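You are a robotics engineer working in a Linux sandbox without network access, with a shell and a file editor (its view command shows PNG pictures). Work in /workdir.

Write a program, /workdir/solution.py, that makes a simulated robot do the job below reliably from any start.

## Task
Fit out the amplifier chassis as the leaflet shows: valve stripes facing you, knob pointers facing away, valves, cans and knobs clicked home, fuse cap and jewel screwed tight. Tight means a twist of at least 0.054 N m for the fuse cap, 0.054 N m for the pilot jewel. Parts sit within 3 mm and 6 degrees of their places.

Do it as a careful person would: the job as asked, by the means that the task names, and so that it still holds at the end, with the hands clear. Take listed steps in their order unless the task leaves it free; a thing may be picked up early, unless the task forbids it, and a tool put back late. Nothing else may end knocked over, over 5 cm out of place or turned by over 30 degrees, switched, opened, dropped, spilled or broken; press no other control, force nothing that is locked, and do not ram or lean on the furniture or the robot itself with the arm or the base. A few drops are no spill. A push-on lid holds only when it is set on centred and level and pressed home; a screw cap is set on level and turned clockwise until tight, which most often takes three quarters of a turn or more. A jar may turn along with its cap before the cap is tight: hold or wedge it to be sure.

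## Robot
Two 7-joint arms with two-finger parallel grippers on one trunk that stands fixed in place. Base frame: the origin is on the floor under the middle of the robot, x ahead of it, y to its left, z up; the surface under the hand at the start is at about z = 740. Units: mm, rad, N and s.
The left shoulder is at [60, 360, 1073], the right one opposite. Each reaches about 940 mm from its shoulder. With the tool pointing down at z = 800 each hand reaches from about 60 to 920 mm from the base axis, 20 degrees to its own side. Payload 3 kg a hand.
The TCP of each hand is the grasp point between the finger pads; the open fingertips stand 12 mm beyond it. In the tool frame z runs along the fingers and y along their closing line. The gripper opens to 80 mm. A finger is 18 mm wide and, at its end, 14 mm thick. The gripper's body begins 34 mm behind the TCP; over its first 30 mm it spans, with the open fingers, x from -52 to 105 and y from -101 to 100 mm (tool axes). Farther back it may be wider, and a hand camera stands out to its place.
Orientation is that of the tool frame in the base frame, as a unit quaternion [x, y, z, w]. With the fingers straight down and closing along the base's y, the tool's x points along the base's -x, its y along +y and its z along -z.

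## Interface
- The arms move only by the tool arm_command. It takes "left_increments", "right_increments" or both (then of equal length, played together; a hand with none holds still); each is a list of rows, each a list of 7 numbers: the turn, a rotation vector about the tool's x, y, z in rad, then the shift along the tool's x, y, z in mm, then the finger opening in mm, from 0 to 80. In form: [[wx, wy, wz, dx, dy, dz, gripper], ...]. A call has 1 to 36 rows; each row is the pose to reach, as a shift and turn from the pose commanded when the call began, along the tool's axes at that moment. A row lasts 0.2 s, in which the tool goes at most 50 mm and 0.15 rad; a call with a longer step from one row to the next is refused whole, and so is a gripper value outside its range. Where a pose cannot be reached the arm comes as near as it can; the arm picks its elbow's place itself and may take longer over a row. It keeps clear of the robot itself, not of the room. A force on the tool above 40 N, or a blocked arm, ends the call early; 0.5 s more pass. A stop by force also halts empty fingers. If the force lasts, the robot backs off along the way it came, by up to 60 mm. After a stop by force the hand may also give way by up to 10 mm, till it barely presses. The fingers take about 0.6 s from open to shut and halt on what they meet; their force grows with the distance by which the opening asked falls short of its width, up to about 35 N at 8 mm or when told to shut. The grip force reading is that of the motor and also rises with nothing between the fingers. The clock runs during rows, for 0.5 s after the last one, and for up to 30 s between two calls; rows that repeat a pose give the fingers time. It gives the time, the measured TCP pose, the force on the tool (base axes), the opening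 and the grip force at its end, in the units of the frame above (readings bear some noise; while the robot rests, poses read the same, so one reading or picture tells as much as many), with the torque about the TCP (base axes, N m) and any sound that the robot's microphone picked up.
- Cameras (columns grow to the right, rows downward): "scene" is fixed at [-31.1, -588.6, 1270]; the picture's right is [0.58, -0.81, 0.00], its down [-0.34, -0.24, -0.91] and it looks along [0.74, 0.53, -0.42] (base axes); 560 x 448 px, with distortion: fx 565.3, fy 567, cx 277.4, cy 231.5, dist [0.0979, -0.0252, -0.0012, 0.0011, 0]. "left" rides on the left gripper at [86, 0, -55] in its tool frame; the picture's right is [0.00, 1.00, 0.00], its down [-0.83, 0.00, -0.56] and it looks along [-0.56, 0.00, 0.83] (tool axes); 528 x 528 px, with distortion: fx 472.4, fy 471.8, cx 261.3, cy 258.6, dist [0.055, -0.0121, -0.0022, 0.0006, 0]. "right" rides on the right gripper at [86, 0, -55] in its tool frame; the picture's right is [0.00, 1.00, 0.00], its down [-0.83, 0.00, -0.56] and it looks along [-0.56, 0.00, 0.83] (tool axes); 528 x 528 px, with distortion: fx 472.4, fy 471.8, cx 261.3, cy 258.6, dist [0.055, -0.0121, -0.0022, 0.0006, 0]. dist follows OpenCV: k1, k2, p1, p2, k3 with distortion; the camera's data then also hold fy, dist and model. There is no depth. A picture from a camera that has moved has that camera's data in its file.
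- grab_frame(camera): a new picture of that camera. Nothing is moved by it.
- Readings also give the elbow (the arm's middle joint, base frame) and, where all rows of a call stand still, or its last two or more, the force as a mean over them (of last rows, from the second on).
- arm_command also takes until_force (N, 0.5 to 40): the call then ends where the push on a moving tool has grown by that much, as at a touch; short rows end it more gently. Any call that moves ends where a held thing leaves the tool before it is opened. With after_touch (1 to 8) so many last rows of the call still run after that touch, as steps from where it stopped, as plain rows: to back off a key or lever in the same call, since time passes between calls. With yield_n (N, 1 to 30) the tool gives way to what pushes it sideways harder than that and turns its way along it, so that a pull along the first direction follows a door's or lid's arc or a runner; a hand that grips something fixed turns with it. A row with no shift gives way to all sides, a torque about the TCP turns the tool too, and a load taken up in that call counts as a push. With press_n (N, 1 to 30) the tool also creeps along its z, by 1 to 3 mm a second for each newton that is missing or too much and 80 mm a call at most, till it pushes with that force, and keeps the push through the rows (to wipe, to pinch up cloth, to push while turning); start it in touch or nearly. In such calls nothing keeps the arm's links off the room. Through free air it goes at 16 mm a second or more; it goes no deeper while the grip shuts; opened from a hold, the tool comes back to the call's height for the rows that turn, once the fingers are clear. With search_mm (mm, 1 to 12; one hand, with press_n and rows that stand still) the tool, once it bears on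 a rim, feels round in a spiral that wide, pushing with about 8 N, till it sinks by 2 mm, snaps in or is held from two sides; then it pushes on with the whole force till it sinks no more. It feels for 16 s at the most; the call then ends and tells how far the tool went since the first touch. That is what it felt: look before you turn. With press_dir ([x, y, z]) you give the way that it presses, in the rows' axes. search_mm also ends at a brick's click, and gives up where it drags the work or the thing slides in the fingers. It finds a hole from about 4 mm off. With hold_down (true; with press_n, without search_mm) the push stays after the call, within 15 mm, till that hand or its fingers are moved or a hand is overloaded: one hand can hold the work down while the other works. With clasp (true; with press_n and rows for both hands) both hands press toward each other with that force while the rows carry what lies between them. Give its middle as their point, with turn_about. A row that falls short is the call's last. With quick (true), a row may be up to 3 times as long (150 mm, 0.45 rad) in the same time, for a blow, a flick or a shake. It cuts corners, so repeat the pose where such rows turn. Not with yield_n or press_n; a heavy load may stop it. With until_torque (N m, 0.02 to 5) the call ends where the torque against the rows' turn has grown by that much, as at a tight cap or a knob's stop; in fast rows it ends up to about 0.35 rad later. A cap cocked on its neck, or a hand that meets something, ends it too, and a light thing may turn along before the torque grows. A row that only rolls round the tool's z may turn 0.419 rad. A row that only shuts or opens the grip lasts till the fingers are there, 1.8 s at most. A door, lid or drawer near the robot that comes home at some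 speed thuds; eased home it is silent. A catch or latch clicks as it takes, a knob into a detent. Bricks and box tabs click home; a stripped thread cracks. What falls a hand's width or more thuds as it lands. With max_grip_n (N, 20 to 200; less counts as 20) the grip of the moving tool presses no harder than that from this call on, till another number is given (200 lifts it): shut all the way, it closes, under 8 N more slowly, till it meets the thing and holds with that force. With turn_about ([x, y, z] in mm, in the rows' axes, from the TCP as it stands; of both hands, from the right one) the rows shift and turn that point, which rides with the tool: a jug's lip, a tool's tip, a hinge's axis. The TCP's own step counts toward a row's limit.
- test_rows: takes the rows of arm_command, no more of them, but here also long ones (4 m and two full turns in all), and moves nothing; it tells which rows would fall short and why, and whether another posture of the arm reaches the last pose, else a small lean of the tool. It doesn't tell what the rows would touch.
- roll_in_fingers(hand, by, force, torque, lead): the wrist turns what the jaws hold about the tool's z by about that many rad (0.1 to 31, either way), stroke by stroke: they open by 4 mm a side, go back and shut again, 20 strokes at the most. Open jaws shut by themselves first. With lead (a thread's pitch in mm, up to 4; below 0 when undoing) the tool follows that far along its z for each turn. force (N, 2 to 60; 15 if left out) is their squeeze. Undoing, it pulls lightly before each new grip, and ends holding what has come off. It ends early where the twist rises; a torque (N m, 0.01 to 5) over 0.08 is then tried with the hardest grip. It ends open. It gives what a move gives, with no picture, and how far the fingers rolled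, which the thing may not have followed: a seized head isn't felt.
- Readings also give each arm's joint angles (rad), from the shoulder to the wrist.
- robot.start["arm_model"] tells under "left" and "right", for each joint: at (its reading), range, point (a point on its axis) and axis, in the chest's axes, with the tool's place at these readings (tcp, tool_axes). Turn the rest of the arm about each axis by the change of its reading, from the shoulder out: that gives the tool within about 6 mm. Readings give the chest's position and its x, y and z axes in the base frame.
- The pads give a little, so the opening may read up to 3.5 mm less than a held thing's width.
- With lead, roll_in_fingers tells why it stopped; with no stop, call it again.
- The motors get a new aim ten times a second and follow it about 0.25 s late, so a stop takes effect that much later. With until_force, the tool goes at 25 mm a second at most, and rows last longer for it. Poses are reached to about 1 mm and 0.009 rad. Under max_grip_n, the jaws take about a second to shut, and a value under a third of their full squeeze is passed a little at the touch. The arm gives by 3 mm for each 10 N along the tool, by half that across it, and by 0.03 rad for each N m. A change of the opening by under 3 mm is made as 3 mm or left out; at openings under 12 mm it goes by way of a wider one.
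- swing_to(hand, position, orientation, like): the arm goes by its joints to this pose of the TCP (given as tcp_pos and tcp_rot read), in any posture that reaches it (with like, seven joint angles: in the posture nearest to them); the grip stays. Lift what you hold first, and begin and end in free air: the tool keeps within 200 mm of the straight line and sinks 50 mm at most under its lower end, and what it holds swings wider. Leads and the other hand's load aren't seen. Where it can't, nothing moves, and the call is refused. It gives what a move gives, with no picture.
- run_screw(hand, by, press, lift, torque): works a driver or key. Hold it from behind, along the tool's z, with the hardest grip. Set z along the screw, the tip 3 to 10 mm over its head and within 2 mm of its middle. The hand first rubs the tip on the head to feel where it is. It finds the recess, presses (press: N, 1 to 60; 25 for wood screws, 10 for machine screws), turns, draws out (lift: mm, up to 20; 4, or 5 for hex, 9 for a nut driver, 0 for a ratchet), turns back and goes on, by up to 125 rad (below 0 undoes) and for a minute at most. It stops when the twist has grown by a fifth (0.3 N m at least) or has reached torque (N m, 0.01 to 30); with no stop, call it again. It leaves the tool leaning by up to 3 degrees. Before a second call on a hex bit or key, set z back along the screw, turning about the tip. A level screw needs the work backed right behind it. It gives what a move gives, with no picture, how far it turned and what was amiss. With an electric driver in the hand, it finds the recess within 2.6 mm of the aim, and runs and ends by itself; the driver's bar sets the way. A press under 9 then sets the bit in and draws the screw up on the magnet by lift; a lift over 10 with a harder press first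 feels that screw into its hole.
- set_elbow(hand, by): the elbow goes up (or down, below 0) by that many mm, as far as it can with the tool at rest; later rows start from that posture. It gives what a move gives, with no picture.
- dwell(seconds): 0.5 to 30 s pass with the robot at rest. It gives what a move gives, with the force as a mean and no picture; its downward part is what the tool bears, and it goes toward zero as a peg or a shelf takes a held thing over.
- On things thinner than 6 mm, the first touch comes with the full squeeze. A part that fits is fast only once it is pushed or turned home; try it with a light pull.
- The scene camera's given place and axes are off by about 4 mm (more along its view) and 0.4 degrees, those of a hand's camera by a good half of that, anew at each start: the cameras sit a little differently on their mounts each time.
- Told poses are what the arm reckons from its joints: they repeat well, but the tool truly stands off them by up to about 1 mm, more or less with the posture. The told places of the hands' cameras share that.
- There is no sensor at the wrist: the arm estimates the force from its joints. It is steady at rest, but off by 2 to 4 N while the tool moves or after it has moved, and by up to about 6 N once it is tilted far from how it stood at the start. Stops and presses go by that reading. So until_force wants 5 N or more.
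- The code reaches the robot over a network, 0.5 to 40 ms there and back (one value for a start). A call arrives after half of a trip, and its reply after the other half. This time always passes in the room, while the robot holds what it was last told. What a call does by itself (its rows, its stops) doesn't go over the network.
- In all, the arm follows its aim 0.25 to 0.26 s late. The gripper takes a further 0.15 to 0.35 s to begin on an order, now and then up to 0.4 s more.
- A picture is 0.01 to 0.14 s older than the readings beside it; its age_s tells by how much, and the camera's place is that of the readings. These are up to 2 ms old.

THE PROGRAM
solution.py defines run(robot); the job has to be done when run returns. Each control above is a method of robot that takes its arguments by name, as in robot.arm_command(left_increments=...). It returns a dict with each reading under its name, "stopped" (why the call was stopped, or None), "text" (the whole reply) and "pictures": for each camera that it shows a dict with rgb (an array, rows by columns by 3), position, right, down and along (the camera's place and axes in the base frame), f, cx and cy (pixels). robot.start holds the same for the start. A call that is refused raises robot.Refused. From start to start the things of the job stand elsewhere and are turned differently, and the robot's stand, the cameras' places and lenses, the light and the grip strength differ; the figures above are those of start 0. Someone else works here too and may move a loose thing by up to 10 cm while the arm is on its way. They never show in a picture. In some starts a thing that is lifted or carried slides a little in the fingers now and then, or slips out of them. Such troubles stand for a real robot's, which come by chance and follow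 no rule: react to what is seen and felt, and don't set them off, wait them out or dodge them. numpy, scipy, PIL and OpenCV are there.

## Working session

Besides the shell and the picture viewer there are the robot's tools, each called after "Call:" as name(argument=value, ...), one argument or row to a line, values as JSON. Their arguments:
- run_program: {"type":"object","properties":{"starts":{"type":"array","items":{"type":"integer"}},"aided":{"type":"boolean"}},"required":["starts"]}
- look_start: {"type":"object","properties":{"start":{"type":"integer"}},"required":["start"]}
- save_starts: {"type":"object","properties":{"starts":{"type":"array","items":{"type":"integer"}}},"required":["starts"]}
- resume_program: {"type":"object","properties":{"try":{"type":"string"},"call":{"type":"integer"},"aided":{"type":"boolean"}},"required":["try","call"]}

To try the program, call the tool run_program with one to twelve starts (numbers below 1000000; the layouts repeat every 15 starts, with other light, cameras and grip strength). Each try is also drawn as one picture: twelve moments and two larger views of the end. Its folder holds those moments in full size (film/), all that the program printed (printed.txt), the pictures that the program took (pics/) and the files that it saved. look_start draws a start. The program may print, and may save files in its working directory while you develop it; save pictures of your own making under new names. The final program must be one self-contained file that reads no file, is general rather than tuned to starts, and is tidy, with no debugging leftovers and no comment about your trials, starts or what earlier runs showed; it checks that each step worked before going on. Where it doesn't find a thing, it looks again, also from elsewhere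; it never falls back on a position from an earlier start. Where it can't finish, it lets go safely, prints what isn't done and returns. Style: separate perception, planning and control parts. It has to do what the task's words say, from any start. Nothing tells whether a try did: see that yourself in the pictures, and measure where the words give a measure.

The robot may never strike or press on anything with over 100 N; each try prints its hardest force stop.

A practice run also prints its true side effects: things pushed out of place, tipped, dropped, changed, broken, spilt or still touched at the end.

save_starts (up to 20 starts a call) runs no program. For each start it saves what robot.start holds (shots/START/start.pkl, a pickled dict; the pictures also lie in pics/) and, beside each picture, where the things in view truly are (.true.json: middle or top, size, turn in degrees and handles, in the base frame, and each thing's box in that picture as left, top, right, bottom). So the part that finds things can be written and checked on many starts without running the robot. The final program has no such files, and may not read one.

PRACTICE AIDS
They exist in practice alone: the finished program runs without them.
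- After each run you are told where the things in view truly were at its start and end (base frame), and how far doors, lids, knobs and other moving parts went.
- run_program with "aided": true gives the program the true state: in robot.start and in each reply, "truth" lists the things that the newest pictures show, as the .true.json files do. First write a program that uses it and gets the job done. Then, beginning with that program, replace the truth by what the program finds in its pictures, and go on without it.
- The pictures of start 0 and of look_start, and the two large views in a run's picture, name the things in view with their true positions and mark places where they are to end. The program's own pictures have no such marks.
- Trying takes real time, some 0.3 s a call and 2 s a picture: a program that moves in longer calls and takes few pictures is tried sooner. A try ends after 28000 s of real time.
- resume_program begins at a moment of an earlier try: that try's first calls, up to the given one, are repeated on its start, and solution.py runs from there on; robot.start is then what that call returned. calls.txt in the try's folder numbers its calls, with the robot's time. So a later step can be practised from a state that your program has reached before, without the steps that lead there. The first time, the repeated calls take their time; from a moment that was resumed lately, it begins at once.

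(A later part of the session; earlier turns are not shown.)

```bash
cd /workdir/dev; cat src/32_fit.py src/34_find.py
```

```text
# =============================================================================
# Perception: fitting the shape of a part to pictures
# =============================================================================

def contour(kind, eye):
    """Edges of a part as seen from a point in its frame: points, tangents, weights and styles."""
    bearing, distance = np.degrees(np.arctan2(eye[1], eye[0])), np.hypot(eye[0], eye[1]) + 1e-6
    pieces = []
    for r0, s0, r1, s1, weight in kind.sides:
        count = max(int(np.hypot(r1 - r0, s1 - s0) / 2.2), 2)
        along = (np.arange(count) + 0.7) / (count + 0.4)
        radii, heights = r0 + along * (r1 - r0), s0 + along * (s1 - s0)
        cosine = (radii + (r0 - r1) / (s1 - s0) * (heights - eye[2])) / distance
        for side in (-1, 1):
            outward = circle(1, bearing + side * np.degrees(np.arccos(np.clip(cosine, -1, 1))))
            pieces.append((outward * radii[:, None] + Z * heights[:, None], unit(outward * (r1 - r0) + Z * (s1 - s0)),
                           weight * (abs(cosine) < 1), np.full(count, STEP)))
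    for radius, height, weight, style in kind.rims:
        angles = np.linspace(-180, 180, max(int(radius * 2.6), 16), endpoint=False)
        near = abs(angles) < 80 if style else np.ones(len(angles))
        pieces.append((circle(radius, bearing + angles) + Z * height, circle(1, bearing + angles + 90),
                       weight * near, np.full(len(angles), style)))
    points, tangents, weights, styles = (np.concatenate(column) for column in zip(*pieces))
    weights = weights * length(np.cross(tangents, unit(points - eye)))
    keep = weights > 0.1
    for solid in kind.opaque:
        keep &= ~solid.blocks(eye, points)
    return points[keep], tangents[keep], weights[keep], styles[keep]


class EdgeMatch:
    """For each edge point of a part, the contrast in one view along a line across it."""

    def __init__(self, kind, pose, view, span, grain, others):
        points, tangents, weights, styles = contour(kind, apply(inverse(pose), view.eye))
        shown = view.shows(apply(pose, points), others)
        self.view, self.points, self.expected = view, points[shown], weights[shown]
        self.scale = view.focal[0] / length(apply(pose, kind.middle) - view.eye)
        world = apply(pose, self.points)
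        self.pixels = view.project(world)
        along = unit(view.project(world + tangents[shown] @ pose[:3, :3].T * 0.3) - self.pixels)
        self.normals = along[:, ::-1] * [1, -1]
        width, reach = float(np.clip(grain * self.scale, 0.7, 3.0)), max(span * self.scale, 1.6)
        self.offsets = np.linspace(-reach, reach, 2 * int(np.clip(2 * reach / width, 6, 24)) + 1)
        self.contrast = self.measure(along, styles[shown], width)
        self.strength = self.contrast / (self.contrast + 0.12)
        self.found, self.weights = self.nearest_edges()

    def measure(self, along, styles, width):
        image = self.view.smooth(width * 0.8)
        centres = self.pixels[:, None] + self.offsets[:, None] * self.normals[:, None]

        def colours(across):
            spots = centres + across * self.normals[:, None]
            return (lookup(image, spots + along[:, None] * 0.6 * self.scale)
                    + lookup(image, spots - along[:, None] * 0.6 * self.scale)) / 2

        before, after = colours(-width), colours(width)
        level = (before + after).mean(-1) / 2 + 25
        hues = [np.diff(np.log(side + 12), axis=-1) * [1.7, 1.0] for side in (before, after)]
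        contrast = np.hypot((after - before).mean(-1) / level, length(hues[1] - hues[0]))
        if styles.any():
            flank = max(1.6, 1.1 * self.scale)
            middle, sign = colours(0).mean(-1), styles[:, None]
            rise = [sign * (middle - colours(side * flank).mean(-1)) for side in (-1, 1)]
            line = np.maximum(0.7 * np.minimum(*rise) + 0.3 * np.maximum(*rise), 0) * 1.6 / level
            contrast = np.where(sign != 0, line, contrast)
        return contrast

    def nearest_edges(self):
        """For each point the offset (pixels) of the likeliest edge, and how much it counts."""
        contrast, offsets = self.contrast, self.offsets
        peak = (contrast[:, 1:-1] >= contrast[:, :-2]) & (contrast[:, 1:-1] > contrast[:, 2:])
        merit = peak * self.strength[:, 1:-1] * np.exp(-1.2 * (offsets[1:-1] / offsets[-1]) ** 2)
        rows, best = np.arange(len(merit)), merit.argmax(1) + 1
        a, b, c = (contrast[rows, best + i] for i in (-1, 0, 1))
        fine = np.clip((a - c) / (2 * np.minimum(a - 2 * b + c, -1e-9)), -1, 1)
        weights = self.expected * self.strength[rows, best] * (merit.max(1, initial=0) > 0)
        return offsets[best] + fine * (offsets[1] - offsets[0]), weights

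    def moved(self, poses):
        """How far (pixels) the edge points lie along their lines, for a pose or a stack."""
        return np.sum((self.view.project(apply(poses, self.points)) - self.pixels) * self.normals, -1)

    def misfit(self, poses):
        """Distances (mm) of the edge points from their edges."""
        return (self.moved(poses) - self.found) / self.scale

    def votes(self, shifts):
        """How much edge the points meet when they move along their lines by rows of pixels."""
        ridges = self.strength - 0.6 * ndimage.uniform_filter1d(self.strength, 9, axis=1)
        columns = np.clip(np.round((shifts - self.offsets[0]) / (self.offsets[1] - self.offsets[0])), 0, len(self.offsets) - 1)
        return ridges[np.arange(len(ridges)), columns.astype(int)] @ self.expected


def match_edges(kind, pose, views, span, grain, others):
    matches = [EdgeMatch(kind, pose, view, span, grain, others) for view in views]
    return [match for match in matches if len(match.points) > 5]


def search_edges(kind, pose, views, about, ranges, others=()):
    """The pose, among those on a grid of shifts and turns in a frame, that meets the most edges."""
    steps = np.stack(grid(*ranges), -1)
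    used = np.flatnonzero(np.ptp(steps, axis=0) > 0)
    probes = about @ nudge(np.eye(6)[used] * 0.1) @ inverse(about) @ pose
    matches = match_edges(kind, pose, views, 1.4 * abs(steps[:, :3]).max(), 0.9, others)
    if not matches:
        return pose
    votes = sum(match.votes(steps[:, used] @ match.moved(probes) / 0.1) for match in matches)
    votes = votes * (1 - 0.04 * np.sum((steps[:, used] / abs(steps[:, used]).max(0)) ** 2, 1))
    return about @ nudge(steps[votes.argmax()]) @ inverse(about) @ pose


def near_to(pose, kind, spread, tilt):
    """A prior: the part's middle lies within spread (mm, for x, y, z) and its axis within tilt of a pose."""
    def misfit(poses):
        moved = (apply(poses, kind.middle) - apply(pose, kind.middle)) / spread
        return np.concatenate([moved, (axis(poses) - axis(pose)) / np.radians(tilt)], -1)
    return misfit


def fit_edges(kind, pose, views, prior, spans=(2.5, 1.4, 0.8), others=()):
    """The pose that lays a part's edges on those of the views, and how well they agree (0 to 1)."""
    centre = shift(*kind.middle)
    probes = centre @ nudge(np.r_[np.zeros((1, 6)), np.eye(6)[:5] * 0.05]) @ inverse(centre)
    for span in spans:
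        matches = match_edges(kind, pose, views, span, span / 5, others)
        if not matches:
            return pose, 0.0
        tolerance = np.concatenate([np.full(len(m.points), max(span / 3.5, 0.5 / m.scale)) for m in matches])
        weights = np.concatenate([m.weights for m in matches])
        for _ in range(4):
            errors = np.concatenate([m.misfit(pose @ probes) for m in matches], 1) / tolerance
            trust = weights / (1 + errors[0] ** 2) ** 2
            errors = np.c_[errors * np.sqrt(trust / 3), prior(pose @ probes)]
            slopes = (errors[1:] - errors[0]).T / 0.05
            step = np.linalg.solve(slopes.T @ slopes + 1e-3 * np.eye(5), -slopes.T @ errors[0])
            pose = pose @ centre @ nudge([*step, 0]) @ inverse(centre)
    agreement = sum(m.weights @ np.exp(-(m.misfit(pose) / max(0.6, 0.9 / m.scale)) ** 2) for m in matches)
    return pose, agreement / sum(m.expected.sum() for m in matches)


def held_at(grip):
    """The point of a part's axis that lies between the pads, in the part's frame."""
    return apply(inverse(grip), Z * PAD_MIDDLE) * Z


def squared(grip):
    """The nearest grip in which the part lies square to the pads and midway between them."""
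    station = held_at(grip)
    return frame_along(axis(grip) * [1, 0, 1], grip[:3, 0], apply(grip, station) * [1, 0, 1]) @ shift(*-station)


def between_pads(kind, tool, grip):
    """A prior: the part lies near a grip and between the pads, square to them unless the grip is clearly skewed."""
    loose, station, skewed = near_to(tool @ grip, kind, 4.0, 8.0), held_at(grip), abs(axis(grip)[1]) > 0.04
    skew, aside, askew = (axis(grip)[1], 1.5, 3.8) if skewed else (0.0, 0.3, 0.8)

    def misfit(poses):
        local = inverse(tool) @ poses
        return np.c_[loose(poses), apply(local, station)[:, 1] / aside, (axis(local)[:, 1] - skew) / np.radians(askew)]
    return misfit


def fit_near_grip(kind, tool, grip, views):
    """The grip in which views show a held part, within some mm of a guess, and the agreement.

    A single view tells the distance of a short piece poorly: that is kept as guessed, unless the part has clearly moved."""
    shifts, swings = np.linspace(-6, 6, 13), np.linspace(-9, 9, 11)
    pose = search_edges(kind, tool @ grip, views, tool @ shift(z=PAD_MIDDLE), (shifts, [0], shifts, [0], swings, [0]))
    held = between_pads(kind, tool, inverse(tool) @ pose)
    pose, agreement = fit_edges(kind, pose, views, held, (2.0, 1.2, 0.7))
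    view, *further = views
    edges = contour(kind, apply(inverse(pose), view.eye))[0]
    edges = edges[view.shows(apply(pose, edges))]
    if further or len(edges) < 6:
        return inverse(tool) @ pose, agreement * bool(further)
    sight, station = unit(apply(pose, edges.mean(0)) - view.eye), held_at(grip)
    moved = apply(pose, station) - apply(tool @ grip, station)
    seen_within, expected_within = 0.5 if np.ptp(edges[:, 2]) > 50 else 2.0, 0.8 + length(np.cross(moved, sight))
    pose = shift(*-sight * (moved @ sight) / (1 + (expected_within / seen_within) ** 2)) @ pose
    depth = apply(pose, station) @ sight

    def prior(poses):
        return np.c_[held(poses), (apply(poses, station) @ sight - depth) / 0.1]

    return inverse(tool) @ fit_edges(kind, pose, views, prior, (1.0, 0.6))[0], agreement


def swivelled(grip, swings, skews):
    """A grip turned about the pads' middle: in their plane by the swings, and out of it by the skews."""
    about = shift(z=PAD_MIDDLE)
    return about @ turn(Y, swings) @ turn(unit(np.cross(Y, axis(grip))), skews) @ inverse(about) @ grip


def fit_in_hand(kind, tool, grip, views):
    """The grip in which views show a held part, and the agreement.

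    If the expected grip agrees poorly, those into which the part may have slid are tried: more of them with two views.
    With one view, a long part that agrees only fairly is also tried a little nearer, farther and askew."""
    found, agreement = fit_near_grip(kind, tool, grip, views)
    poor, widest, skews = (0.45, 45, (-14, -7, 0, 7, 14)) if len(views) > 1 else (0.26, 30, [0])
    if agreement < poor:
        swing, slide, skew = grid(np.arange(-widest, widest + 1, 15), (-14, 0, 14), skews)
        guesses = swivelled(squared(grip), swing, skew) @ shift(z=slide)
        slid, better = max((fit_near_grip(kind, tool, guess, views) for guess in guesses), key=lambda fit: fit[1])
        if better > agreement + 0.1 / len(views) ** 1.5:
            found, agreement = slid, better
    if agreement < 0.55 and len(views) == 1 and kind.length > 60:
        depth, swing, skew = grid((-3.5, 0, 3.5), (-3, 0, 3), (-2.4, 0, 2.4))
        sight = unit(apply(found, kind.middle) - apply(inverse(tool), views[0].eye))
        guesses = shift(*np.outer(sight, depth)) @ swivelled(found, swing, skew)
        pose, better = max((fit_edges(kind, tool @ guess, views, between_pads(kind, tool, guess), (2.0, 1.2, 0.7))
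                            for guess in guesses), key=lambda fit: fit[1])
        if better > agreement + 0.05:
            found, agreement = inverse(tool) @ pose, better
    return found, agreement


def track(kind, pose, view, others=()):
    """The pose of a part in a new view, a few mm at most from the expected one, and the agreement."""
    shifts = np.linspace(-3, 3, 13)
    about = frame(view.pose[:3, :3], apply(pose, kind.middle))
    pose = search_edges(kind, pose, [view], about, (shifts, shifts, [0], [0], [0], [0]), others)
    return fit_edges(kind, pose, [view], near_to(pose, kind, 1.0, 1.5), (1.6, 1.0, 0.6), others)


# =============================================================================
# Perception: finding loose parts
# =============================================================================

# Middles and spreads of tones, measured from the tone of the mat.
COLOURS = {
    "mat": ((-0.1, 0.0, 0.0), (0.6, 0.045, 0.05)),
    "wood": ((0.25, 0.38, 0.19), (0.45, 0.05, 0.06)),
    "floor": ((-0.7, 0.39, 0.05), (0.6, 0.055, 0.1)),
    "grey": ((0.1, 0.215, -0.09), (0.9, 0.05, 0.09)),
    "orange": ((0.2, 0.53, 0.68), (0.4, 0.07, 0.17)),
    "red": ((-0.2, 1.3, 0.03), (0.5, 0.3, 0.17)),
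}


def measure_mat_tone(views):
    """The tone that one camera gives to the mat."""
    points = np.stack(grid(np.arange(-165, 150, 6), np.arange(-375, 376, 6), [MAT_LEVEL]), -1)
    tones = np.concatenate([lookup(view.tones, view.project(points[view.shows(points, CHASSIS)])) for view in views])
    green = tones[tones[:, 1] < np.percentile(tones[:, 1], 20) + 0.08]
    return np.median(green, 0)


class Colours:
    """How strongly each pixel of a view speaks for (1) or against (-1) each colour of a part."""

    def __init__(self, view):
        self.view = view
        tones = view.tones - view.mat_tone.astype(np.float32)
        on_mat = length(tones[..., 1:]) < 0.05
        if on_mat.mean() > 0.03:
            tones[..., 0] -= np.clip(np.percentile(tones[on_mat, 0], 60), -0.4, 0.4)
        likely = {name: np.exp(-0.5 * np.sum(((tones - np.float32(middle)) / np.float32(spread)) ** 2, 2))
                  for name, (middle, spread) in COLOURS.items()}
        self.mat, self.wood = likely["mat"], likely["wood"] + likely["floor"]
        self.open = cv2.copyMakeBorder((~view.covered_by(view.hands, 4))[2:-2, 2:-2].astype(np.float32), 2, 2, 2, 2, cv2.BORDER_CONSTANT)
        plain = view.covered_by([LEAFLET, *STANDS, *view.fixed], 2)
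        self.known = plain | (self.open == 0)
        found = {name: likely[name] / (likely[name] + self.mat + self.wood + 0.02) for name in ("grey", "orange", "red")}
        found["dark"] = found["grey"] * np.clip((0.3 - tones[..., 0]) / 0.3, 0, 1)
        found["bright"] = found["grey"] * np.clip((tones[..., 0] - 0.0) / 0.35, 0, 1)
        pixel_area = (length(view.eye - MAT_LEVEL * Z - view.eye * [1, 1, 0]) / axis(view.pose)[2] / view.focal[0]) ** 2
        for name in ("orange", "red"):
            labels = ndimage.label(blur(found[name], 2.0) > 0.4)[0]
            found[name][(np.bincount(labels.ravel())[labels] * pixel_area > 1800) & (labels > 0)] = 0
        self.evidence = {}
        for name, share in found.items():
            evidence = blur(2 * share - 1, 1.2)
            self.evidence[name] = self.open * np.where(plain & (name not in ("orange", "red")), np.minimum(evidence, 0), evidence)

    def explain(self, solids):
        """Pixels of a part that has been recognised speak for no other."""
        covered = self.view.covered_by(solids, 1)
        self.known |= self.view.covered_by(solids, 4)
        for evidence in self.evidence.values():
            evidence[covered] = np.minimum(evidence[covered], -0.2)


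def silhouette(kind, poses, eye):
    """Patches of points on and just round a part, for a stack of poses: (colour, points, weights)."""
    along, sight = axis(poses), unit(eye - apply(poses, kind.middle))
    side = unit(np.cross(along, sight) + 1e-6)
    front = np.cross(side, along)
    cosine, sine = np.sum(along * sight, 1)[:, None], np.sum(front * sight, 1)[:, None]
    facing, margin = np.where(cosine > 0, 1.0, -1.0), 2.5
    sky = 0.5 * np.arctan2(side[:, 2:], front[:, 2:] + 0.1)    # shiny flanks that face down mirror the ground

    def points(heights, across, forward):
        heights, across, forward = np.broadcast_arrays(heights, across, forward + 0 * sine)
        return (origin(poses)[:, None] + heights[..., None] * along[:, None] + across[..., None] * side[:, None]
                + forward[..., None] * front[:, None])

    patches, arc = [], np.radians([-42, -14, 14, 42])
    for radius, low, high, colour, outer, weight in kind.paint:
        stations = np.linspace(low + 2, high - 2, int((high - low) / 14) + 2)
        area = 50 * outer * (0.3 + 0.7 * sine)
        heights, angles = grid(stations, arc)
        patches.append((colour, points(heights, radius * np.sin(angles + sky), radius * np.cos(angles + sky)), weight * area))
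        heights, signs = grid(stations, [-1, 1])
        patches.append((colour, points(heights, signs * (outer + margin), 0.0), -0.45 * area))
    for sign, band in ((1, max(kind.paint, key=lambda b: b[2])), (-1, min(kind.paint, key=lambda b: b[1]))):
        radius, low, high, colour, outer, weight = band
        end, disc = (high if sign > 0 else low), circle(0.7 * radius, np.arange(30, 360, 60))
        patches.append((colour, points(end, disc[:, 0], disc[:, 1]), (60 if sign > 0 and kind is not CAN else 20) * outer * weight * np.maximum(sign * cosine, 0)))
        beyond, reach = (kind.length if sign > 0 else 0) + sign * margin * sine, outer + margin * abs(cosine)
        rim = points(beyond, reach * np.sin(1.3 * arc), -sign * facing * reach * np.cos(1.3 * arc))
        patches.append((colour, rim, -14 * outer + 0 * sine))
    return patches


def colour_score(kind, poses, colours):
    """How well the colours of the views agree with each pose (-1 to 1), and how many views show it."""
    total, seen = np.zeros(len(poses)), np.zeros(len(poses))
    for colour in colours:
        view = colour.view
        near = np.all(abs(view.project(apply(poses, kind.middle)) - view.centre) < view.centre + 20, 1)
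        if not near.any():
            continue
        agree = shown = whole = 0
        for name, points, weight in silhouette(kind, poses[near], view.eye):
            pixels, weight = view.project(points), weight[:, 0]
            agree = agree + weight * lookup(colour.evidence[name], pixels).mean(1)
            shown = shown + abs(weight) * lookup(colour.open, pixels).mean(1)
            whole = whole + abs(weight)
        clear = ~np.any([solid.blocks(view.eye, apply(poses[near], kind.middle) + 8 * Z) for solid in CHASSIS], 0)
        total[near] += clear * agree / whole
        seen[near] += clear * shown / whole
    return total / (seen + 0.25), seen


def support_gaps(kind, poses):
    """How far each half of a part floats above (or sinks into) what it could lie on."""
    gaps = np.min([solid.distance(kind.lowest_line(poses)) for solid in SUPPORTS], 0)
    upper = kind.profile[:, 1] > kind.length / 2
    return np.stack([gaps[..., ~upper].min(-1), gaps[..., upper].min(-1)], -1)


def set_on_ground(kind, poses):
    points = kind.lowest_line(poses)
    return shift(z=(ground_level(points) - points[..., 2]).max(-1)) @ poses


def colour_peaks(kind, colours, most):
    """Places where the views show a patch of the colour of a part's first band."""
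    radius, low, high, name = kind.paint[0][:4]
    found = []
    for colour in colours:
        under = shift(*(colour.view.eye + axis(colour.view.pose) * (MAT_LEVEL - colour.view.eye[2]) / axis(colour.view.pose)[2]))
        patch, _, points = colour.view.plan_view(colour.evidence[name], shift(z=radius) @ under, 260, 2.0)
        size = min(radius, high - low) / 2.0
        inner = blur(patch, 0.5 * size)
        merit = inner - 0.5 * blur(patch, 1.5 * size)
        crest = sum(merit == cv2.dilate(merit, np.ones(window)) for window in ((1, 5), (5, 1)))
        peaks = (crest >= (1 if high - low > 30 or name == "dark" else 2)) & (inner > 0.0)
        peaks &= (points[..., 0] > TABLE_EDGE - 50) & (points[..., 0] < 300) & (abs(points[..., 1]) < 600)
        rays = points[peaks] - colour.view.eye
        level = ground_level(points[peaks]) + radius
        found += list(zip(merit[peaks], colour.view.eye + rays * ((level - colour.view.eye[2]) / rays[:, 2])[:, None]))
    left, places = np.reshape([place for _, place in sorted(found, key=lambda peak: -peak[0])], (-1, 3)), []
    while len(left) and len(places) < most:
        places.append(left[0])
        left = left[length(left - left[0]) > 9]
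    return np.reshape(places, (-1, 3))


def first_guesses(kind, colours):
    """Poses of a part lying, leaning or standing at the peaks of its colour."""
    places = colour_peaks(kind, colours, 120 if kind in (POWER, CAN) else 40)
    small = kind.family == "small"
    headings, tilts = grid(np.arange(0, 360, 30 if small else 15), (90, 42) if small else (90, 77, 103))
    if kind.family != "valve":
        headings, tilts = np.r_[headings, 0], np.r_[tilts, 0]
    turned = turn(Z, headings) @ turn(Y, tilts) @ shift(z=-np.mean(kind.paint[0][1:3]))
    poses = set_on_ground(kind, (shift(*places.T)[:, None] @ turned).reshape(-1, 4, 4))
    return poses


def holder_poses(kind):
    holders = {"valve": RINGS, "fuse": [FUSE_STAND]}.get(kind.family, [])
    return np.reshape([shift(x, y, MAT_LEVEL + (kind is not FUSE)) for x, y in holders], (-1, 4, 4))


def distinct(kind, poses, scores, most, apart):
    """Indices of the best poses whose ends lie some way apart."""
    ends, chosen = apply(poses, np.array([0 * Z, kind.length * Z])), []
    for i in np.argsort(-scores):
        if not chosen or length(ends[chosen] - ends[i]).max(1).min() > apart:
            chosen.append(i)
            if len(chosen) == most:
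                break
    return chosen


def stands(poses):
    return axis(poses)[..., 2] > 0.995


def unsteadiness(kind, poses):
    """0 for a part that rests by itself, 1 if something unknown would have to prop it, more off the table."""
    propped = np.tanh(np.maximum(support_gaps(kind, poses).max(-1) - 1, 0) / 3) * ~stands(poses)
    return propped + np.clip((TABLE_EDGE - kind.length / 5 - apply(poses, kind.middle)[..., 0]) / 3, 0, 9)


def climb(kind, poses, colours):
    """Moves each pose, on the ground, to where the colours agree best with it."""
    along, across, swing, tip = grid(*[(0, -1, 1)] * 4)
    lever = np.degrees(2 / max(kind.length, 1.5 * kind.width))
    for size in (5, 3.5, 2.5, 1.5, 1):
        centred = frame_along(Z, axis(poses), apply(poses, kind.middle))[:, None]
        lying = ~stands(poses)[:, None]
        moves = shift(size * along, size * across) @ turn(Z, size * lever * swing) @ turn(Y, size * lever * tip * lying)
        moved = set_on_ground(kind, centred @ moves @ inverse(centred) @ poses[:, None])
        scores = colour_score(kind, moved.reshape(-1, 4, 4), colours)[0].reshape(len(poses), -1)
        scores -= 0.12 * unsteadiness(kind, moved)
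        poses = moved[np.arange(len(poses)), scores.argmax(1)]
    return poses, scores.max(1)


def resting(kind, pose):
    """A prior: the part stays near a pose, and most likely touches what it lies on."""
    if stands(pose):
        return near_to(pose, kind, np.array([6.0, 6.0, 0.1]), 1.5 if kind.family == "valve" else 0.1)
    loose = near_to(pose, kind, np.array([6.0, 6.0, 4.0]), 12.0)
    return lambda poses: np.c_[loose(poses), 5 * np.tanh(support_gaps(kind, poses) / 2.5)]


def upended(kind, pose):
    return pose @ shift(z=kind.length) @ FLIP


@dataclass(eq=False)
class Sighting:
    kind: Kind
    pose: np.ndarray
    colour: float
    edges: float
    seen: float

    @property
    def score(self):
        usual = stands(self.pose) == (self.kind is not CAN)
        return 0.5 * self.colour + self.edges + 0.05 * usual - 0.06 * unsteadiness(self.kind, self.pose)


def best_views(views, point, most):
    views = [view for view in views if view.shows(point[None])[0]]
    return sorted(views, key=lambda view: length(view.eye - point))[:most]


def settle(kind, pose, colours):
    """Fits a part's edges, starting from a pose, and rates the result."""
    views = best_views([colour.view for colour in colours], apply(pose, kind.middle) + 8 * Z, 3)
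    shifts = np.linspace(-1, 1, 15) * np.clip(kind.length / 9, 4, 8)
    swings = [0] if stands(pose) else np.linspace(-1, 1, 9) * np.clip(600 / kind.length, 7, 20)
    about = frame_along(Z, axis(pose), apply(pose, kind.middle))
    pose = search_edges(kind, pose, views, about, (shifts, shifts, [0], [0], [0], swings))
    pose, edges = fit_edges(kind, pose, views, resting(kind, pose))
    colour, seen = colour_score(kind, pose[None], colours)
    return Sighting(kind, pose, colour[0], edges, seen[0])


def sight_kind(kind, colours, expected, count):
    """Candidates for the parts of one kind, starting also from the poses where some are expected."""
    poses = [] if kind is FUSE else first_guesses(kind, colours)
    if len(poses):
        scores = colour_score(kind, poses, colours)[0] - 0.08 * unsteadiness(kind, poses)
        poses = poses[distinct(kind, poses, scores, 6 * count + 8, 12)]
        poses, scores = climb(kind, poses, colours)
        poses = [poses[i] for i in distinct(kind, poses, scores, 3 * count + 3, 8) if scores[i] > 0.12]
    poses = [*poses, *expected]
    if kind in (POWER, CAN):
        poses = [*poses, *[upended(kind, pose) for pose in poses]]
    if kind.family == "small":
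        poses = [*poses, *[set_on_ground(kind, shift(*apply(pose, kind.middle))) for pose in poses if not stands(pose)]]
    held = holder_poses(kind)
    held = held[colour_score(kind, held, colours)[0] > -0.1] if len(held) else held
    return [settle(kind, pose, colours) for pose in [*poses, *held]]


def overlap(a, b):
    """How deep two parts would reach into each other."""
    spine = apply(a.pose, np.linspace(0.15, 0.85, 7)[:, None] * Z * a.kind.length)
    return a.kind.width / 2 - min(solid.at(b.pose).distance(spine).min() for solid in b.kind.body)


def find_parts(colours, counts, expected, thorough):
    """The best sightings that do not share their room, no more of each kind than there are.

    Large and plain ones are taken first.  A faint one counts where a part was expected, or in a thorough search."""
    def credible(sighting, floor):
        middle = apply(sighting.pose, sighting.kind.middle)
        awaited = any(part.kind is sighting.kind and length(part.middle - middle) < 15 for part in expected)
        return sighting.score > floor and (thorough or awaited or sighting.score > 0.66)

    chosen = []
    for kinds, floor in (([RECTIFIER, PREAMP, POWER, CAN], 0.52), ([JEWEL, KNOB, CAP], 0.52), (KINDS, 0.33)):
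        wanted = counts if thorough or floor > 0.5 else {kind: sum(part.kind is kind for part in expected) for kind in kinds}
        missing = {kind: wanted[kind] - sum(c.kind is kind for c in chosen) for kind in kinds}
        sightings = [sighting for kind, count in missing.items() if count > 0
                     for sighting in sight_kind(kind, colours, [p.pose for p in expected if p.kind is kind], count)]
        ALL.extend(sightings)  #D
        for sighting in sorted(sightings, key=lambda s: -s.score):
            if (credible(sighting, floor) and missing[sighting.kind] > 0
                    and all(max(overlap(sighting, c), overlap(c, sighting)) < 11 for c in chosen)):
                chosen.append(sighting)
                missing[sighting.kind] -= 1
                for colour in colours:
                    colour.explain([solid.at(sighting.pose) for solid in sighting.kind.body])
    return chosen
ALL=[]  #D
```

```bash
cd /workdir/dev; cat src/36_marks.py src/38_scene.py src/40_planning.py
```

```text
# =============================================================================
# Perception: stripes, pointers and what else lies on the table
# =============================================================================

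AZIMUTHS = np.arange(360.0)
STRIPE_RADIUS = 16.2


def bump_middle(profile, peak, half_width):
    """The middle of the bump that a profile over AZIMUTHS has round an index."""
    near = np.arange(-half_width, half_width + 1)
    bump = profile[(peak + near) % len(profile)]
    bump = np.maximum(bump - (bump.max() + max(bump[0], bump[-1])) / 2, 0) + 1e-9
    return peak + (near @ bump) / bump.sum()


def find_stripe(pose, view):
    """The azimuth of a valve's stripe (or None), how squarely it is seen, and which azimuths were examined.

    The stripe is told from a glint by its two sharp edges."""
    heights = np.linspace(BASE_BOTTOM + 3.5, BASE_TOP - 3.5, 9)
    points = apply(pose, (circle(STRIPE_RADIUS, AZIMUTHS) + heights[:, None, None] * Z).reshape(-1, 3)).reshape(9, -1, 3)
    sight = unit(apply(inverse(pose), view.eye) - circle(STRIPE_RADIUS, AZIMUTHS) - Z * heights[4])
    across = np.hypot(sight[:, 0], sight[:, 1])
    facing = np.sum(sight * circle(1, AZIMUTHS), 1) / across * (across > 0.25)
    shown = view.shows(points) & (facing > 0.15)
    examined = ndimage.minimum_filter1d((shown.sum(0) >= 4).astype(int), 25, mode="wrap") * (facing > 0.4) > 0
    white = np.log(lookup(view.rgb[..., 2], view.project(points)) + 12)
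    shown = ndimage.minimum_filter1d(shown.astype(int), 5, axis=1, mode="wrap")
    rise = np.sum((np.roll(white, -2, 1) - np.roll(white, 2, 1)) * shown, 0) / np.maximum(shown.sum(0), 1)
    sharp = rise - (np.roll(rise, 4) + np.roll(rise, -4)) / 2
    opens, shuts = (ndimage.maximum_filter1d(np.minimum(sign * rise, sign * sharp), 3, mode="wrap") for sign in (1, -1))
    merit = np.minimum(np.roll(opens, 6), np.roll(shuts, -6)) * examined
    peak = int(round(bump_middle(merit, merit.argmax(), 5))) % len(AZIMUTHS)
    LOG.append((merit.max(), peak, facing[peak]))  #D
    if merit.max() < 0.24:
        return None, 0.0, examined
    return wrap((bump_middle(rise, peak - 6, 5) + bump_middle(-rise, peak + 6, 5)) / 2), facing[peak], examined


def bar_direction(top, view, azimuth):
    """The direction in which a dark bar runs from near the middle of a face, given roughly."""
    along, across, aside = np.linspace(2.5, 9.5, 15), np.linspace(-2.4, 2.4, 33), 0.0
    for _ in range(3):
        points = apply(top @ turn(Z, azimuth), np.stack(grid(along, across + aside, [0]), -1)).reshape(15, 33, 3)
        grey, shown = lookup(view.rgb, view.project(points)).mean(2), view.shows(points).all(1)
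        if shown.sum() < 10:
            break
        dark = np.clip(1 - grey / np.linspace(grey[:, 0], grey[:, -1], 33, axis=1).clip(1), 0, 1)
        dark = np.clip(dark / (dark.max(1, keepdims=True) + 1e-6), 0.2, 0.8) - 0.2 + 1e-6
        slope, offset = np.polyfit(along[shown], (dark @ across / dark.sum(1))[shown], 1)
        azimuth, aside = azimuth + np.degrees(np.arctan(slope)), aside + offset
    return azimuth


def find_pointer(pose, view):
    """The azimuth of a knob's pointer (or None), how squarely it is seen, and which azimuths were examined."""
    radii = np.linspace(3.5, 9.0, 8)
    points = apply(pose, (circle(1, AZIMUTHS) * radii[:, None, None] + Z * KNOB.length).reshape(-1, 3)).reshape(8, -1, 3)
    facing = axis(pose) @ unit(view.eye - points[0, 0])
    shown = view.shows(points) & (facing > 0.3)
    examined = shown.sum(0) >= 4
    if not examined.any():
        return None, 0.0, examined
    grey = lookup(view.grey, view.project(points))
    dark = np.sum((np.median(grey[shown]) - grey) * shown, 0) / np.maximum(shown.sum(0), 1) * examined
    merit = dark - np.maximum(np.roll(dark, 20), np.roll(dark, -20))
    LOG.append((merit.max(), merit.argmax(), facing))  #D
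    if merit.max() < 0.2:
        return None, 0.0, examined
    return wrap(bar_direction(pose @ shift(z=KNOB.length), view, bump_middle(dark, merit.argmax(), 20))), facing, examined
LOG=[]  #D


PLAN_STEP, PLAN_CORNER, PLAN_SHAPE = 2.0, np.array([TABLE_EDGE, -640.0]), (270, 640)


class Footprint:
    """An obstacle given by its outline on the plan of the table, and one height for all of it."""

    def __init__(self, mask, top):
        self.field = (depth_inside(~mask) - depth_inside(mask)).astype(np.float32)
        outline = PLAN_CORNER + PLAN_STEP * np.argwhere(mask)
        self.top, self.bounds = top, np.array([[*outline.min(0) - 3, TABLE_LEVEL], [*outline.max(0) + 3, top]])

    def distance(self, points):
        beside = lookup(self.field, ((points[..., :2] - PLAN_CORNER) / PLAN_STEP)[..., ::-1]) - PLAN_STEP / 2
        above = points[..., 2] - self.top
        return np.hypot(np.maximum(beside, 0), np.maximum(above, 0)) + np.minimum(np.maximum(beside, above), 0)


def depth_inside(mask):
    return PLAN_STEP * cv2.distanceTransform(mask.astype(np.uint8), cv2.DIST_L2, cv2.DIST_MASK_PRECISE)


class Clutter:
    """Whatever hides the table or the mat and is not a known part; the wider a thing, the taller it is taken to be."""

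    HEIGHTS = ((2.5, 9), (5.5, 15), (12, 19), (24, 55))     # half a width, and the height that goes with it

    def __init__(self):
        cells = np.stack(grid(*map(np.arange, PLAN_SHAPE), [0]), -1).reshape(*PLAN_SHAPE, 3) * PLAN_STEP + [*PLAN_CORNER, 0]
        self.levels = ground_level(cells)
        self.points = cells + (self.levels[..., None] + 7) * Z
        self.by_mat = MAT.distance(self.points) < 20
        self.in_light = (CHASSIS[0].distance(self.points) > 24) & (self.points[..., 0] > TABLE_EDGE + 20)
        self.taken, self.footprints = np.zeros(PLAN_SHAPE, bool), []

    def update(self, colours, parts):
        """Renews the places that the views show: each is taken unless one of the steepest views sees the ground there."""
        steep, bare = [], []
        for colour in colours:
            pixels = colour.view.project(self.points)
            steep.append(lookup((~colour.known).astype(np.float32), pixels) * unit(colour.view.eye - self.points)[..., 2])
            wood, mat = (lookup(blur(like / (like + 0.03), 1.0), pixels) for like in (colour.wood, colour.mat))
            bare.append(wood + mat * self.by_mat > 0.5)
        steepest = np.max(steep, 0)
        taken = ~np.any(np.array(bare) & (steep > steepest - 0.15), 0) & self.in_light
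        self.taken = np.where(steepest > 0.7, taken, self.taken)
        for part in parts:
            self.taken[self.taken] = np.min([solid.distance(self.points[self.taken] + 4 * Z) for solid in part.solids()], 0) > 0
        labels = ndimage.label(ndimage.binary_fill_holes(ndimage.binary_closing(self.taken)))[0]
        depth = depth_inside((labels > 0) & (np.bincount(labels.ravel())[labels] > 40))
        cores = [((depth > radius) & (self.levels == level), radius, level + height)
                 for level in (TABLE_LEVEL, MAT_LEVEL) for radius, height in self.HEIGHTS]
        self.footprints = [Footprint(depth_inside(~core) <= radius, top) for core, radius, top in cores if core.any()]


# =============================================================================
# Perception: what is known of the bench
# =============================================================================

@dataclass(eq=False)
class Part:
    """A part at a pose or, while it is held, at a grip (its pose in the tool frame)."""
    kind: Kind
    pose: np.ndarray
    grip: np.ndarray = None
    marked: bool = False        # whether its mark has been seen; if not, +x is where it most likely is
    unseen: np.ndarray = field(default_factory=lambda: np.ones(len(AZIMUTHS), bool))

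    def solids(self, pose=None):
        return [solid.at(self.pose if pose is None else pose) for solid in self.kind.body]

    @property
    def middle(self):
        return apply(self.pose, self.kind.middle)

    def roll(self, degrees):
        self.pose = self.pose @ turn(Z, degrees)
        self.grip = None if self.grip is None else self.grip @ turn(Z, degrees)
        self.unseen = np.roll(self.unseen, -int(round(degrees)))

    def read_mark(self, views):
        """Turns the part's frame to its mark if the views show it, and tells whether they do."""
        if self.kind not in MARKED:
            return False
        found = [(find_pointer if self.kind is KNOB else find_stripe)(self.pose, view) for view in views]
        azimuth, squarely, _ = max(found, key=lambda f: f[1])
        examined = np.any([f[2] for f in found], 0)
        if azimuth is not None:
            self.marked, self.unseen = True, abs(wrap(AZIMUTHS - azimuth)) < 20
            self.roll(azimuth)
            return True
        self.unseen &= ~examined
        if not self.unseen.any():
            self.marked, self.unseen = False, ~examined
        if not self.marked and self.unseen.any() and not self.unseen.all():
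            depth = ndimage.distance_transform_edt(np.tile(self.unseen, 3))[len(AZIMUTHS):-len(AZIMUTHS)]
            self.roll(AZIMUTHS[depth.argmax()])
        return False


class Scene:
    """The loose parts, the fitted ones and the clutter."""

    BEYOND = [Solid.box((362, -1500, -110), (600, 1500, 400))] + [
        Solid.box((TABLE_EDGE, side * 600, -110), (600, side * 1500, 20)) for side in (-1, 1)]

    def __init__(self):
        self.loose, self.fitted, self.clutter = [], {}, Clutter()

    def installed(self):
        return [solid for part in self.fitted.values() for solid in part.solids()]

    def obstacles(self, *without):
        loose = [solid for part in self.loose if part not in without for solid in part.solids()]
        return FIXTURES + self.BEYOND + self.clutter.footprints + self.installed() + loose

    def around(self, seat):
        """The obstacles to a hand at a seat: all but what the part goes on to."""
        return [solid for solid in self.obstacles() if length(solid.bounds.mean(0)[:2] - origin(seat.pose)[:2]) > 1]

    def outstanding(self, kind):
        return sum(seat.kind is kind and seat not in self.fitted for seat in SEATS)

    def missing(self):
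        """How many parts are neither fitted nor known to lie somewhere."""
        return len(SEATS) - len(self.fitted) - len(self.loose)

    def update(self, views, survey=False):
        """Takes in what the views show: finds anew the parts that they cover and keeps the rest."""
        def covered(part):
            spine = apply(part.pose, np.linspace(0.1, 0.9, 5)[:, None] * Z * part.kind.length) + Z * part.kind.width / 3
            return survey or max(view.shows(spine).mean() for view in views) > 0.9

        expected = [part for part in self.loose if covered(part)]
        kept = [part for part in self.loose if part not in expected]
        colours = [Colours(view) for view in views]
        for colour in colours:
            colour.explain([solid for part in kept for solid in part.solids()] + self.installed())
        counts = {kind: self.outstanding(kind) for kind in KINDS}
        sightings = find_parts(colours, counts, expected, survey)
        fresh = [Part(sighting.kind, sighting.pose) for sighting in sightings]
        fresh = [part for part in fresh if covered(part) and all(overlap(part, other) < 11 for other in kept)]
        for kind in KINDS:
            surplus = sum(part.kind is kind for part in fresh + kept) - counts[kind]
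            for _ in range(surplus):
                newcomers = [p for p in fresh if p.kind is kind]
                kept.remove(min((p for p in kept if p.kind is kind), key=lambda p: min(length(p.middle - n.middle) for n in newcomers)))
        self.loose = kept + fresh
        self.clutter.update(colours, self.loose)
        return fresh

# =============================================================================
# Planning: the arms
# =============================================================================

class Chain:
    """Kinematics of one arm.  Poses are planned for the posture in which the elbow is highest."""

    MARGIN = np.array([0.15, 0.10, 0.15, 0.05, 0.15, 0.15, 0.10])
    STRAIGHT_ELBOW = 0.7
    SWIVEL = 2          # the joint that is at zero when the elbow is highest

    def __init__(self, model, chest):
        self.home, self.range = np.array(model["at"], float), np.array(model["range"], float).T
        self.low, self.high = self.range + [self.MARGIN, -self.MARGIN]
        self.low[3] = self.STRAIGHT_ELBOW
        self.points = apply(chest, np.array(model["point"], float))
        self.axes = unit(np.array(model["axis"], float) @ chest[:3, :3].T)
        self.twists = np.zeros((7, 4, 4))
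        self.twists[:, :3, :3], self.twists[:, :3, 3] = np.cross(np.eye(3), self.axes[:, None]), np.cross(self.points, self.axes)
        self.tool = chest @ frame(rotation(rotation_vector(np.array(model["tool_axes"], float).T)), model["tcp"])

    def forward(self, joints):
        """Tool poses, and a point on and the direction of each joint axis, for rows of joint angles."""
        angles = (joints - self.home)[..., None, None]
        carried = np.eye(4) + np.sin(angles) * self.twists + (1 - np.cos(angles)) * (self.twists @ self.twists)
        for i in range(1, 7):
            carried[:, i] = carried[:, i - 1] @ carried[:, i]
        points, axes = (np.einsum("njik,jk->nji", carried[..., :3, :3], vectors) for vectors in (self.points, self.axes))
        return carried[:, 6] @ self.tool, points + origin(carried), axes

    def step(self, joints, goals, free):
        """The least move of the free joints towards tool poses, and how far off those are (rad, or 300 mm)."""
        tools, points, axes = self.forward(joints)
        error = np.c_[(origin(goals) - origin(tools)) / 300, rotation_vector(goals @ inverse(tools))]
        jacobian = np.concatenate([np.cross(axes, origin(tools)[:, None] - points) / 300, axes], 2) * free[..., None]
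        normal = np.einsum("nji,njk->nik", jacobian, jacobian) + 1e-3 * np.eye(6)
        move = (jacobian @ np.linalg.solve(normal, error[..., None]))[..., 0]
        return move / np.maximum(abs(move).max(1, keepdims=True) / 0.5, 1), length(error)

    def solve(self, goals, seed, steps=18, rewind=True):
        """Joint angles for tool poses, and which of them are in reach.

        With rewind the wrist may be unwound by a whole turn to stay in its range."""
        free = np.arange(7) != self.SWIVEL
        joints = np.broadcast_to(seed * free, (len(goals), 7)).copy()
        for _ in range(steps):
            move, error = self.step(joints, goals, free)
            joints += move
            joints[:, :6] = np.clip(joints[:, :6], self.low[:6], self.high[:6])
        if rewind:
            middle = (self.low[6] + self.high[6]) / 2
            joints[:, 6] = middle + np.radians(wrap(np.degrees(joints[:, 6] - middle)))
        return joints, (error < 0.003) & (joints[:, 6] > self.low[6]) & (joints[:, 6] < self.high[6])

    def follow(self, path, joints):
        """The joint angles along a path as the arm takes them, moving no more than it must; None if it cannot."""
        along, (low, high) = [joints[None]], self.range + [[0.03], [-0.03]]
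        for pose in path[1:, None]:
            joints = along[-1]
            for _ in range(3):
                move, error = self.step(joints, pose, np.ones(7))
                free = (joints + move > low) & (joints + move < high)
                joints = np.clip(joints + (move if free.all() else self.step(joints, pose, free)[0]), low, high)
            if error > 0.03:
                return None
            along.append(joints)
        return np.concatenate(along)

    def strain(self, joints):
        """A cost that grows as joints come near their limits."""
        return np.sum(((2 * joints - self.low - self.high) / (self.high - self.low)) ** 8, -1)

    def links(self, joints):
        """Centres of spheres of LINK_RADIUS that cover the arm from the wrist to the elbow."""
        points = self.forward(joints)[1]
        fractions = np.linspace(0, 1, 6)[:, None]
        return points[:, None, 5] + fractions * (points[:, None, 3] - points[:, None, 5])


LINK_RADIUS, UPPER_ARM_RADIUS = 68.0, 105.0


@cache
def finger_points(opening):
    return bunched(np.concatenate([solid.surface(5 if solid.half[0] < 9.5 else 9) for solid in fingers(opening)]))


def hand_points(opening):
    return np.r_[HAND_POINTS, finger_points(round(opening))]


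def travel_paths(chain, start, joints, goal, goal_joints):
    """Ways from start to goal, the shortest first, each as closely spaced poses."""
    direct = max(abs(goal_joints - joints).max() / 0.08, gap(start, goal)[0] / 15, 1)
    fractions = np.linspace(0, 1, int(np.ceil(direct)) + 1)
    swung = chain.forward(joints + fractions[:, None] * (goal_joints - joints))[0]
    swung = swung @ blend(inverse(swung[0]) @ start, inverse(swung[-1]) @ goal, fractions)
    straight = frame(swung[:, :3, :3], origin(blend(start, goal, fractions)))
    yield from (straight, swung)
    top = max(origin(start)[2], origin(goal)[2])
    for rise, back in ((0, 0), (40, 0), (90, 0), (40, 70), (150, 0), (100, 120), (40, -80), (220, 60), (120, -100)):
        for middle in (straight, swung):
            raised = shift(-back, 0, np.maximum(top + rise - origin(middle)[:, 2], 0)) @ middle
            up = blend(start, raised[0], np.linspace(0, 1, int(gap(start, raised[0])[0] / 15) + 2)[:-1])
            down = blend(raised[-1], goal, np.linspace(0, 1, int(gap(goal, raised[-1])[0] / 15) + 2)[1:])
            yield np.r_[up, raised, down]


def paced(path, speed, turn_speed):
    """The poses of a path after its first, respaced to one for each row of a command (speeds are per row)."""
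    distances, angles = gap(path[:-1], path[1:])
    clock = np.r_[0, np.cumsum(np.maximum(np.maximum(distances / speed, angles / turn_speed), 1e-6))]
    ticks = np.linspace(0, clock[-1], int(np.ceil(clock[-1])) + 1)[1:]
    index = np.clip(np.searchsorted(clock, ticks) - 1, 0, len(path) - 2)
    return blend(path[index], path[index + 1], (ticks - clock[index]) / np.diff(clock)[index])


def plan_looks(arm, target, distance, tilt, azimuth, roll, obstacles):
    """Tool poses whose camera looks at a target, about as wished, and what each falls short of the wish.

    The camera leans from the vertical towards the azimuth; its roll is free if None."""
    farther, steeper, aside, rolled = grid((1, 1.25, 1.6), (0, -12, -25, 10), (0, -25, 25, -55, 55), np.arange(-180, 180, 45))
    lean = turn(Z, azimuth + aside) @ turn(Y, tilt + steeper) @ turn(Z, (roll or 0) + rolled - azimuth - aside)
    cameras = shift(*target) @ lean @ shift(z=distance * farther) @ frame_along(-Z, Y, np.zeros(3))
    cost = 4 * (farther - 1) + abs(steeper) / 12 + abs(aside) / 25 + (roll is not None) * abs(rolled) / 30
    screens = [solid for solid in obstacles if isinstance(solid, Solid) and solid.distance(np.array([target]))[0] > 0]
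    for point in target + circle(10, np.array([0, 120, 240])):
        cost += 2 * np.any([solid.blocks(point, origin(cameras)) for solid in screens], 0)
    tools = cameras @ inverse(arm.mount)
    clear = clearance(tools, moving_points(arm), obstacles, 25) > 20
    return tools[clear], cost[clear]


def grasp_poses(stations, pitches, rolls):
    """Tool poses in a part's frame, the pads closing across its axis at the given heights.

    At pitch 0 the fingers come from the top, at 90 from the side with the camera towards the
    bottom.  At roll 0 the camera (or the whole hand, when pitched) is on the side of the mark."""
    return shift(z=stations) @ turn(Z, rolls) @ turn(Y, pitches) @ FLIP @ shift(z=-PAD_MIDDLE)


def hand_solids(tool, opening):
    return [solid.at(tool) for solid in HAND_BODY + fingers(opening)]


def link_solids(chain, joints):
    """The forearm and the upper arm."""
    shoulder, elbow, wrist = chain.forward(joints[None])[1][0, [1, 3, 5]]
    return [Solid(frame_along(elbow - end, X, (end + elbow) / 2), (radius, radius, length(elbow - end) / 2 + 55), True)
            for end, radius in ((wrist, LINK_RADIUS), (shoulder, UPPER_ARM_RADIUS))]


def arm_solids(arm):
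    """What an arm takes up as it stands, with the part that it holds."""
    load = arm.part.solids(arm.pose @ arm.part.grip) if arm.part else []
    return hand_solids(arm.pose, arm.opening) + link_solids(arm.chain, arm.joints) + load


def moving_points(arm):
    """Points of a hand and of the part that it holds, in the tool frame."""
    if arm.part is None:
        return hand_points(arm.jaws)
    return np.r_[hand_points(arm.part.kind.width), apply(arm.part.grip, arm.part.kind.points)]


def postures(arm, goals, obstacles, *onward):
    """Joint angles for tool poses, and their cost, which is higher near poses that have failed before.

    It is infinite if a link would touch, or if the goal or the onward poses that go with it are out of reach."""
    joints, reached = arm.chain.solve(goals, arm.joints)
    if not reached.all():
        second, found = arm.chain.solve(goals[~reached], arm.chain.home)
        joints[~reached], reached[~reached] = second, found
    for poses in onward:
        reached &= arm.chain.solve(poses, joints, 6, rewind=False)[1]
    reached &= cloud_clearance(arm.chain.links(joints), obstacles, LINK_RADIUS + 20) > LINK_RADIUS + 5
    cost = arm.chain.strain(joints) + 0.25 * abs(joints - arm.joints).max(1)
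    for failed in arm.failed:
        distances, angles = gap(failed, goals)
        cost += 4 * np.exp(-(distances / 70) ** 2 - (angles / 20) ** 2)
    return joints, np.where(reached, cost, np.inf)


def plan_travel(arm, goal, goal_joints, obstacles):
    """A path to the goal that keeps clear of the obstacles, and the room along it; or None.

    If possible it keeps well clear, and keeps a load over the table."""
    points, narrow = moving_points(arm), None
    ends = clearance(np.array([arm.pose, goal]), points, obstacles)[:, None] - 1.5
    for path in travel_paths(arm.chain, arm.pose, arm.joints, goal, goal_joints) if ends[1] > -2.5 else ():
        room, from_ends = clearance(path, points, obstacles), np.array([gap(end, path)[0] for end in (arm.pose, goal)])
        wide, passable = (np.all(room > np.minimum(most, (ends + slope * from_ends).min(0))) for most, slope in ((12, 0.15), (5, 0.02)))
        if arm.part:
            inwards = apply(path @ arm.part.grip, arm.part.kind.middle)[:, 0]
            wide &= inwards.min() > min(inwards[0], inwards[-1], TABLE_EDGE + 80) - 15
        if not (wide or passable and not narrow):
            continue
        joints = arm.chain.follow(path, arm.joints)
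        if joints is None or abs(joints[-1] - goal_joints)[4:].max() > 1.7 or abs(joints[-1, Chain.SWIVEL]) > max(1.3, abs(joints[0, Chain.SWIVEL])):
            continue
        links = cloud_clearance(arm.chain.links(joints), obstacles, LINK_RADIUS + 1)
        if links.min() > min(LINK_RADIUS - 5, links[0] - 3):
            if wide:
                return path, room
            narrow = path, room
    return narrow


def meeting_poses(holder, guest, visit):
    """Poses for a part at which its holder and the visiting hand both point inwards and down."""
    ways = {holder.side: axis(inverse(holder.part.grip)), guest.side: axis(visit)}
    across = unit(ways["right"] - ways["left"])
    opposed = angle_between(ways["right"], ways["left"]) > 150
    upright = frame_along(across, X if opposed else ways["right"] + ways["left"], np.zeros(3))
    level = frame_along(Y, -Z, np.zeros(3)) @ inverse(upright)
    pitches = np.arange(0, 360, 60) if opposed else (0, 30, 60)
    x, y, z, yaw, lean, pitch = grid([-110], [-40], (110, 160, 230), (-25, 0, 25), (-25, 0, 25), pitches)
    y = y + 0.5 * origin(holder.base)[1] + 40
    middle = (origin(visit) * Z + origin(inverse(holder.part.grip)) * Z) / 2
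    poses = shift(x, y, z) @ turn(Z, yaw) @ turn(X, lean) @ turn(Y, -pitch) @ level @ shift(*-middle)
    return poses, z / 100 + (abs(yaw) + abs(lean)) / 100


def plan_meetings(holder, guest, visit, standoff, opening, obstacles):
    """Tool poses for both hands, the best pair first, from which the guest can visit the held part."""
    poses, cost = meeting_poses(holder, guest, visit)
    poses = np.r_[poses, [holder.pose @ holder.part.grip]]
    cost = np.r_[cost, origin(poses[-1])[2] / 100 - 1.5]
    holds, visits = poses @ inverse(holder.part.grip), poses @ visit
    hold_joints, hold_cost = postures(holder, holds, obstacles, holds @ shift(z=-standoff))
    visit_joints, visit_cost = postures(guest, visits, obstacles, visits @ shift(z=-standoff))
    cost = cost + hold_cost + 1.2 * visit_cost
    for i in np.argsort(cost)[:np.isfinite(cost).sum()]:
        links = guest.chain.links(visit_joints[i:i + 1])
        if (clearance(holds[i] @ shift(z=[0, -standoff]), moving_points(holder), obstacles).min() > 15
                and clearance(visits[i] @ shift(z=[0, -standoff]), hand_points(opening), obstacles).min() > 15
                and cloud_clearance(links, link_solids(holder.chain, hold_joints[i]), 200)[0] > LINK_RADIUS + 15):
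            yield holds[i], visits[i] @ shift(z=-standoff)
```

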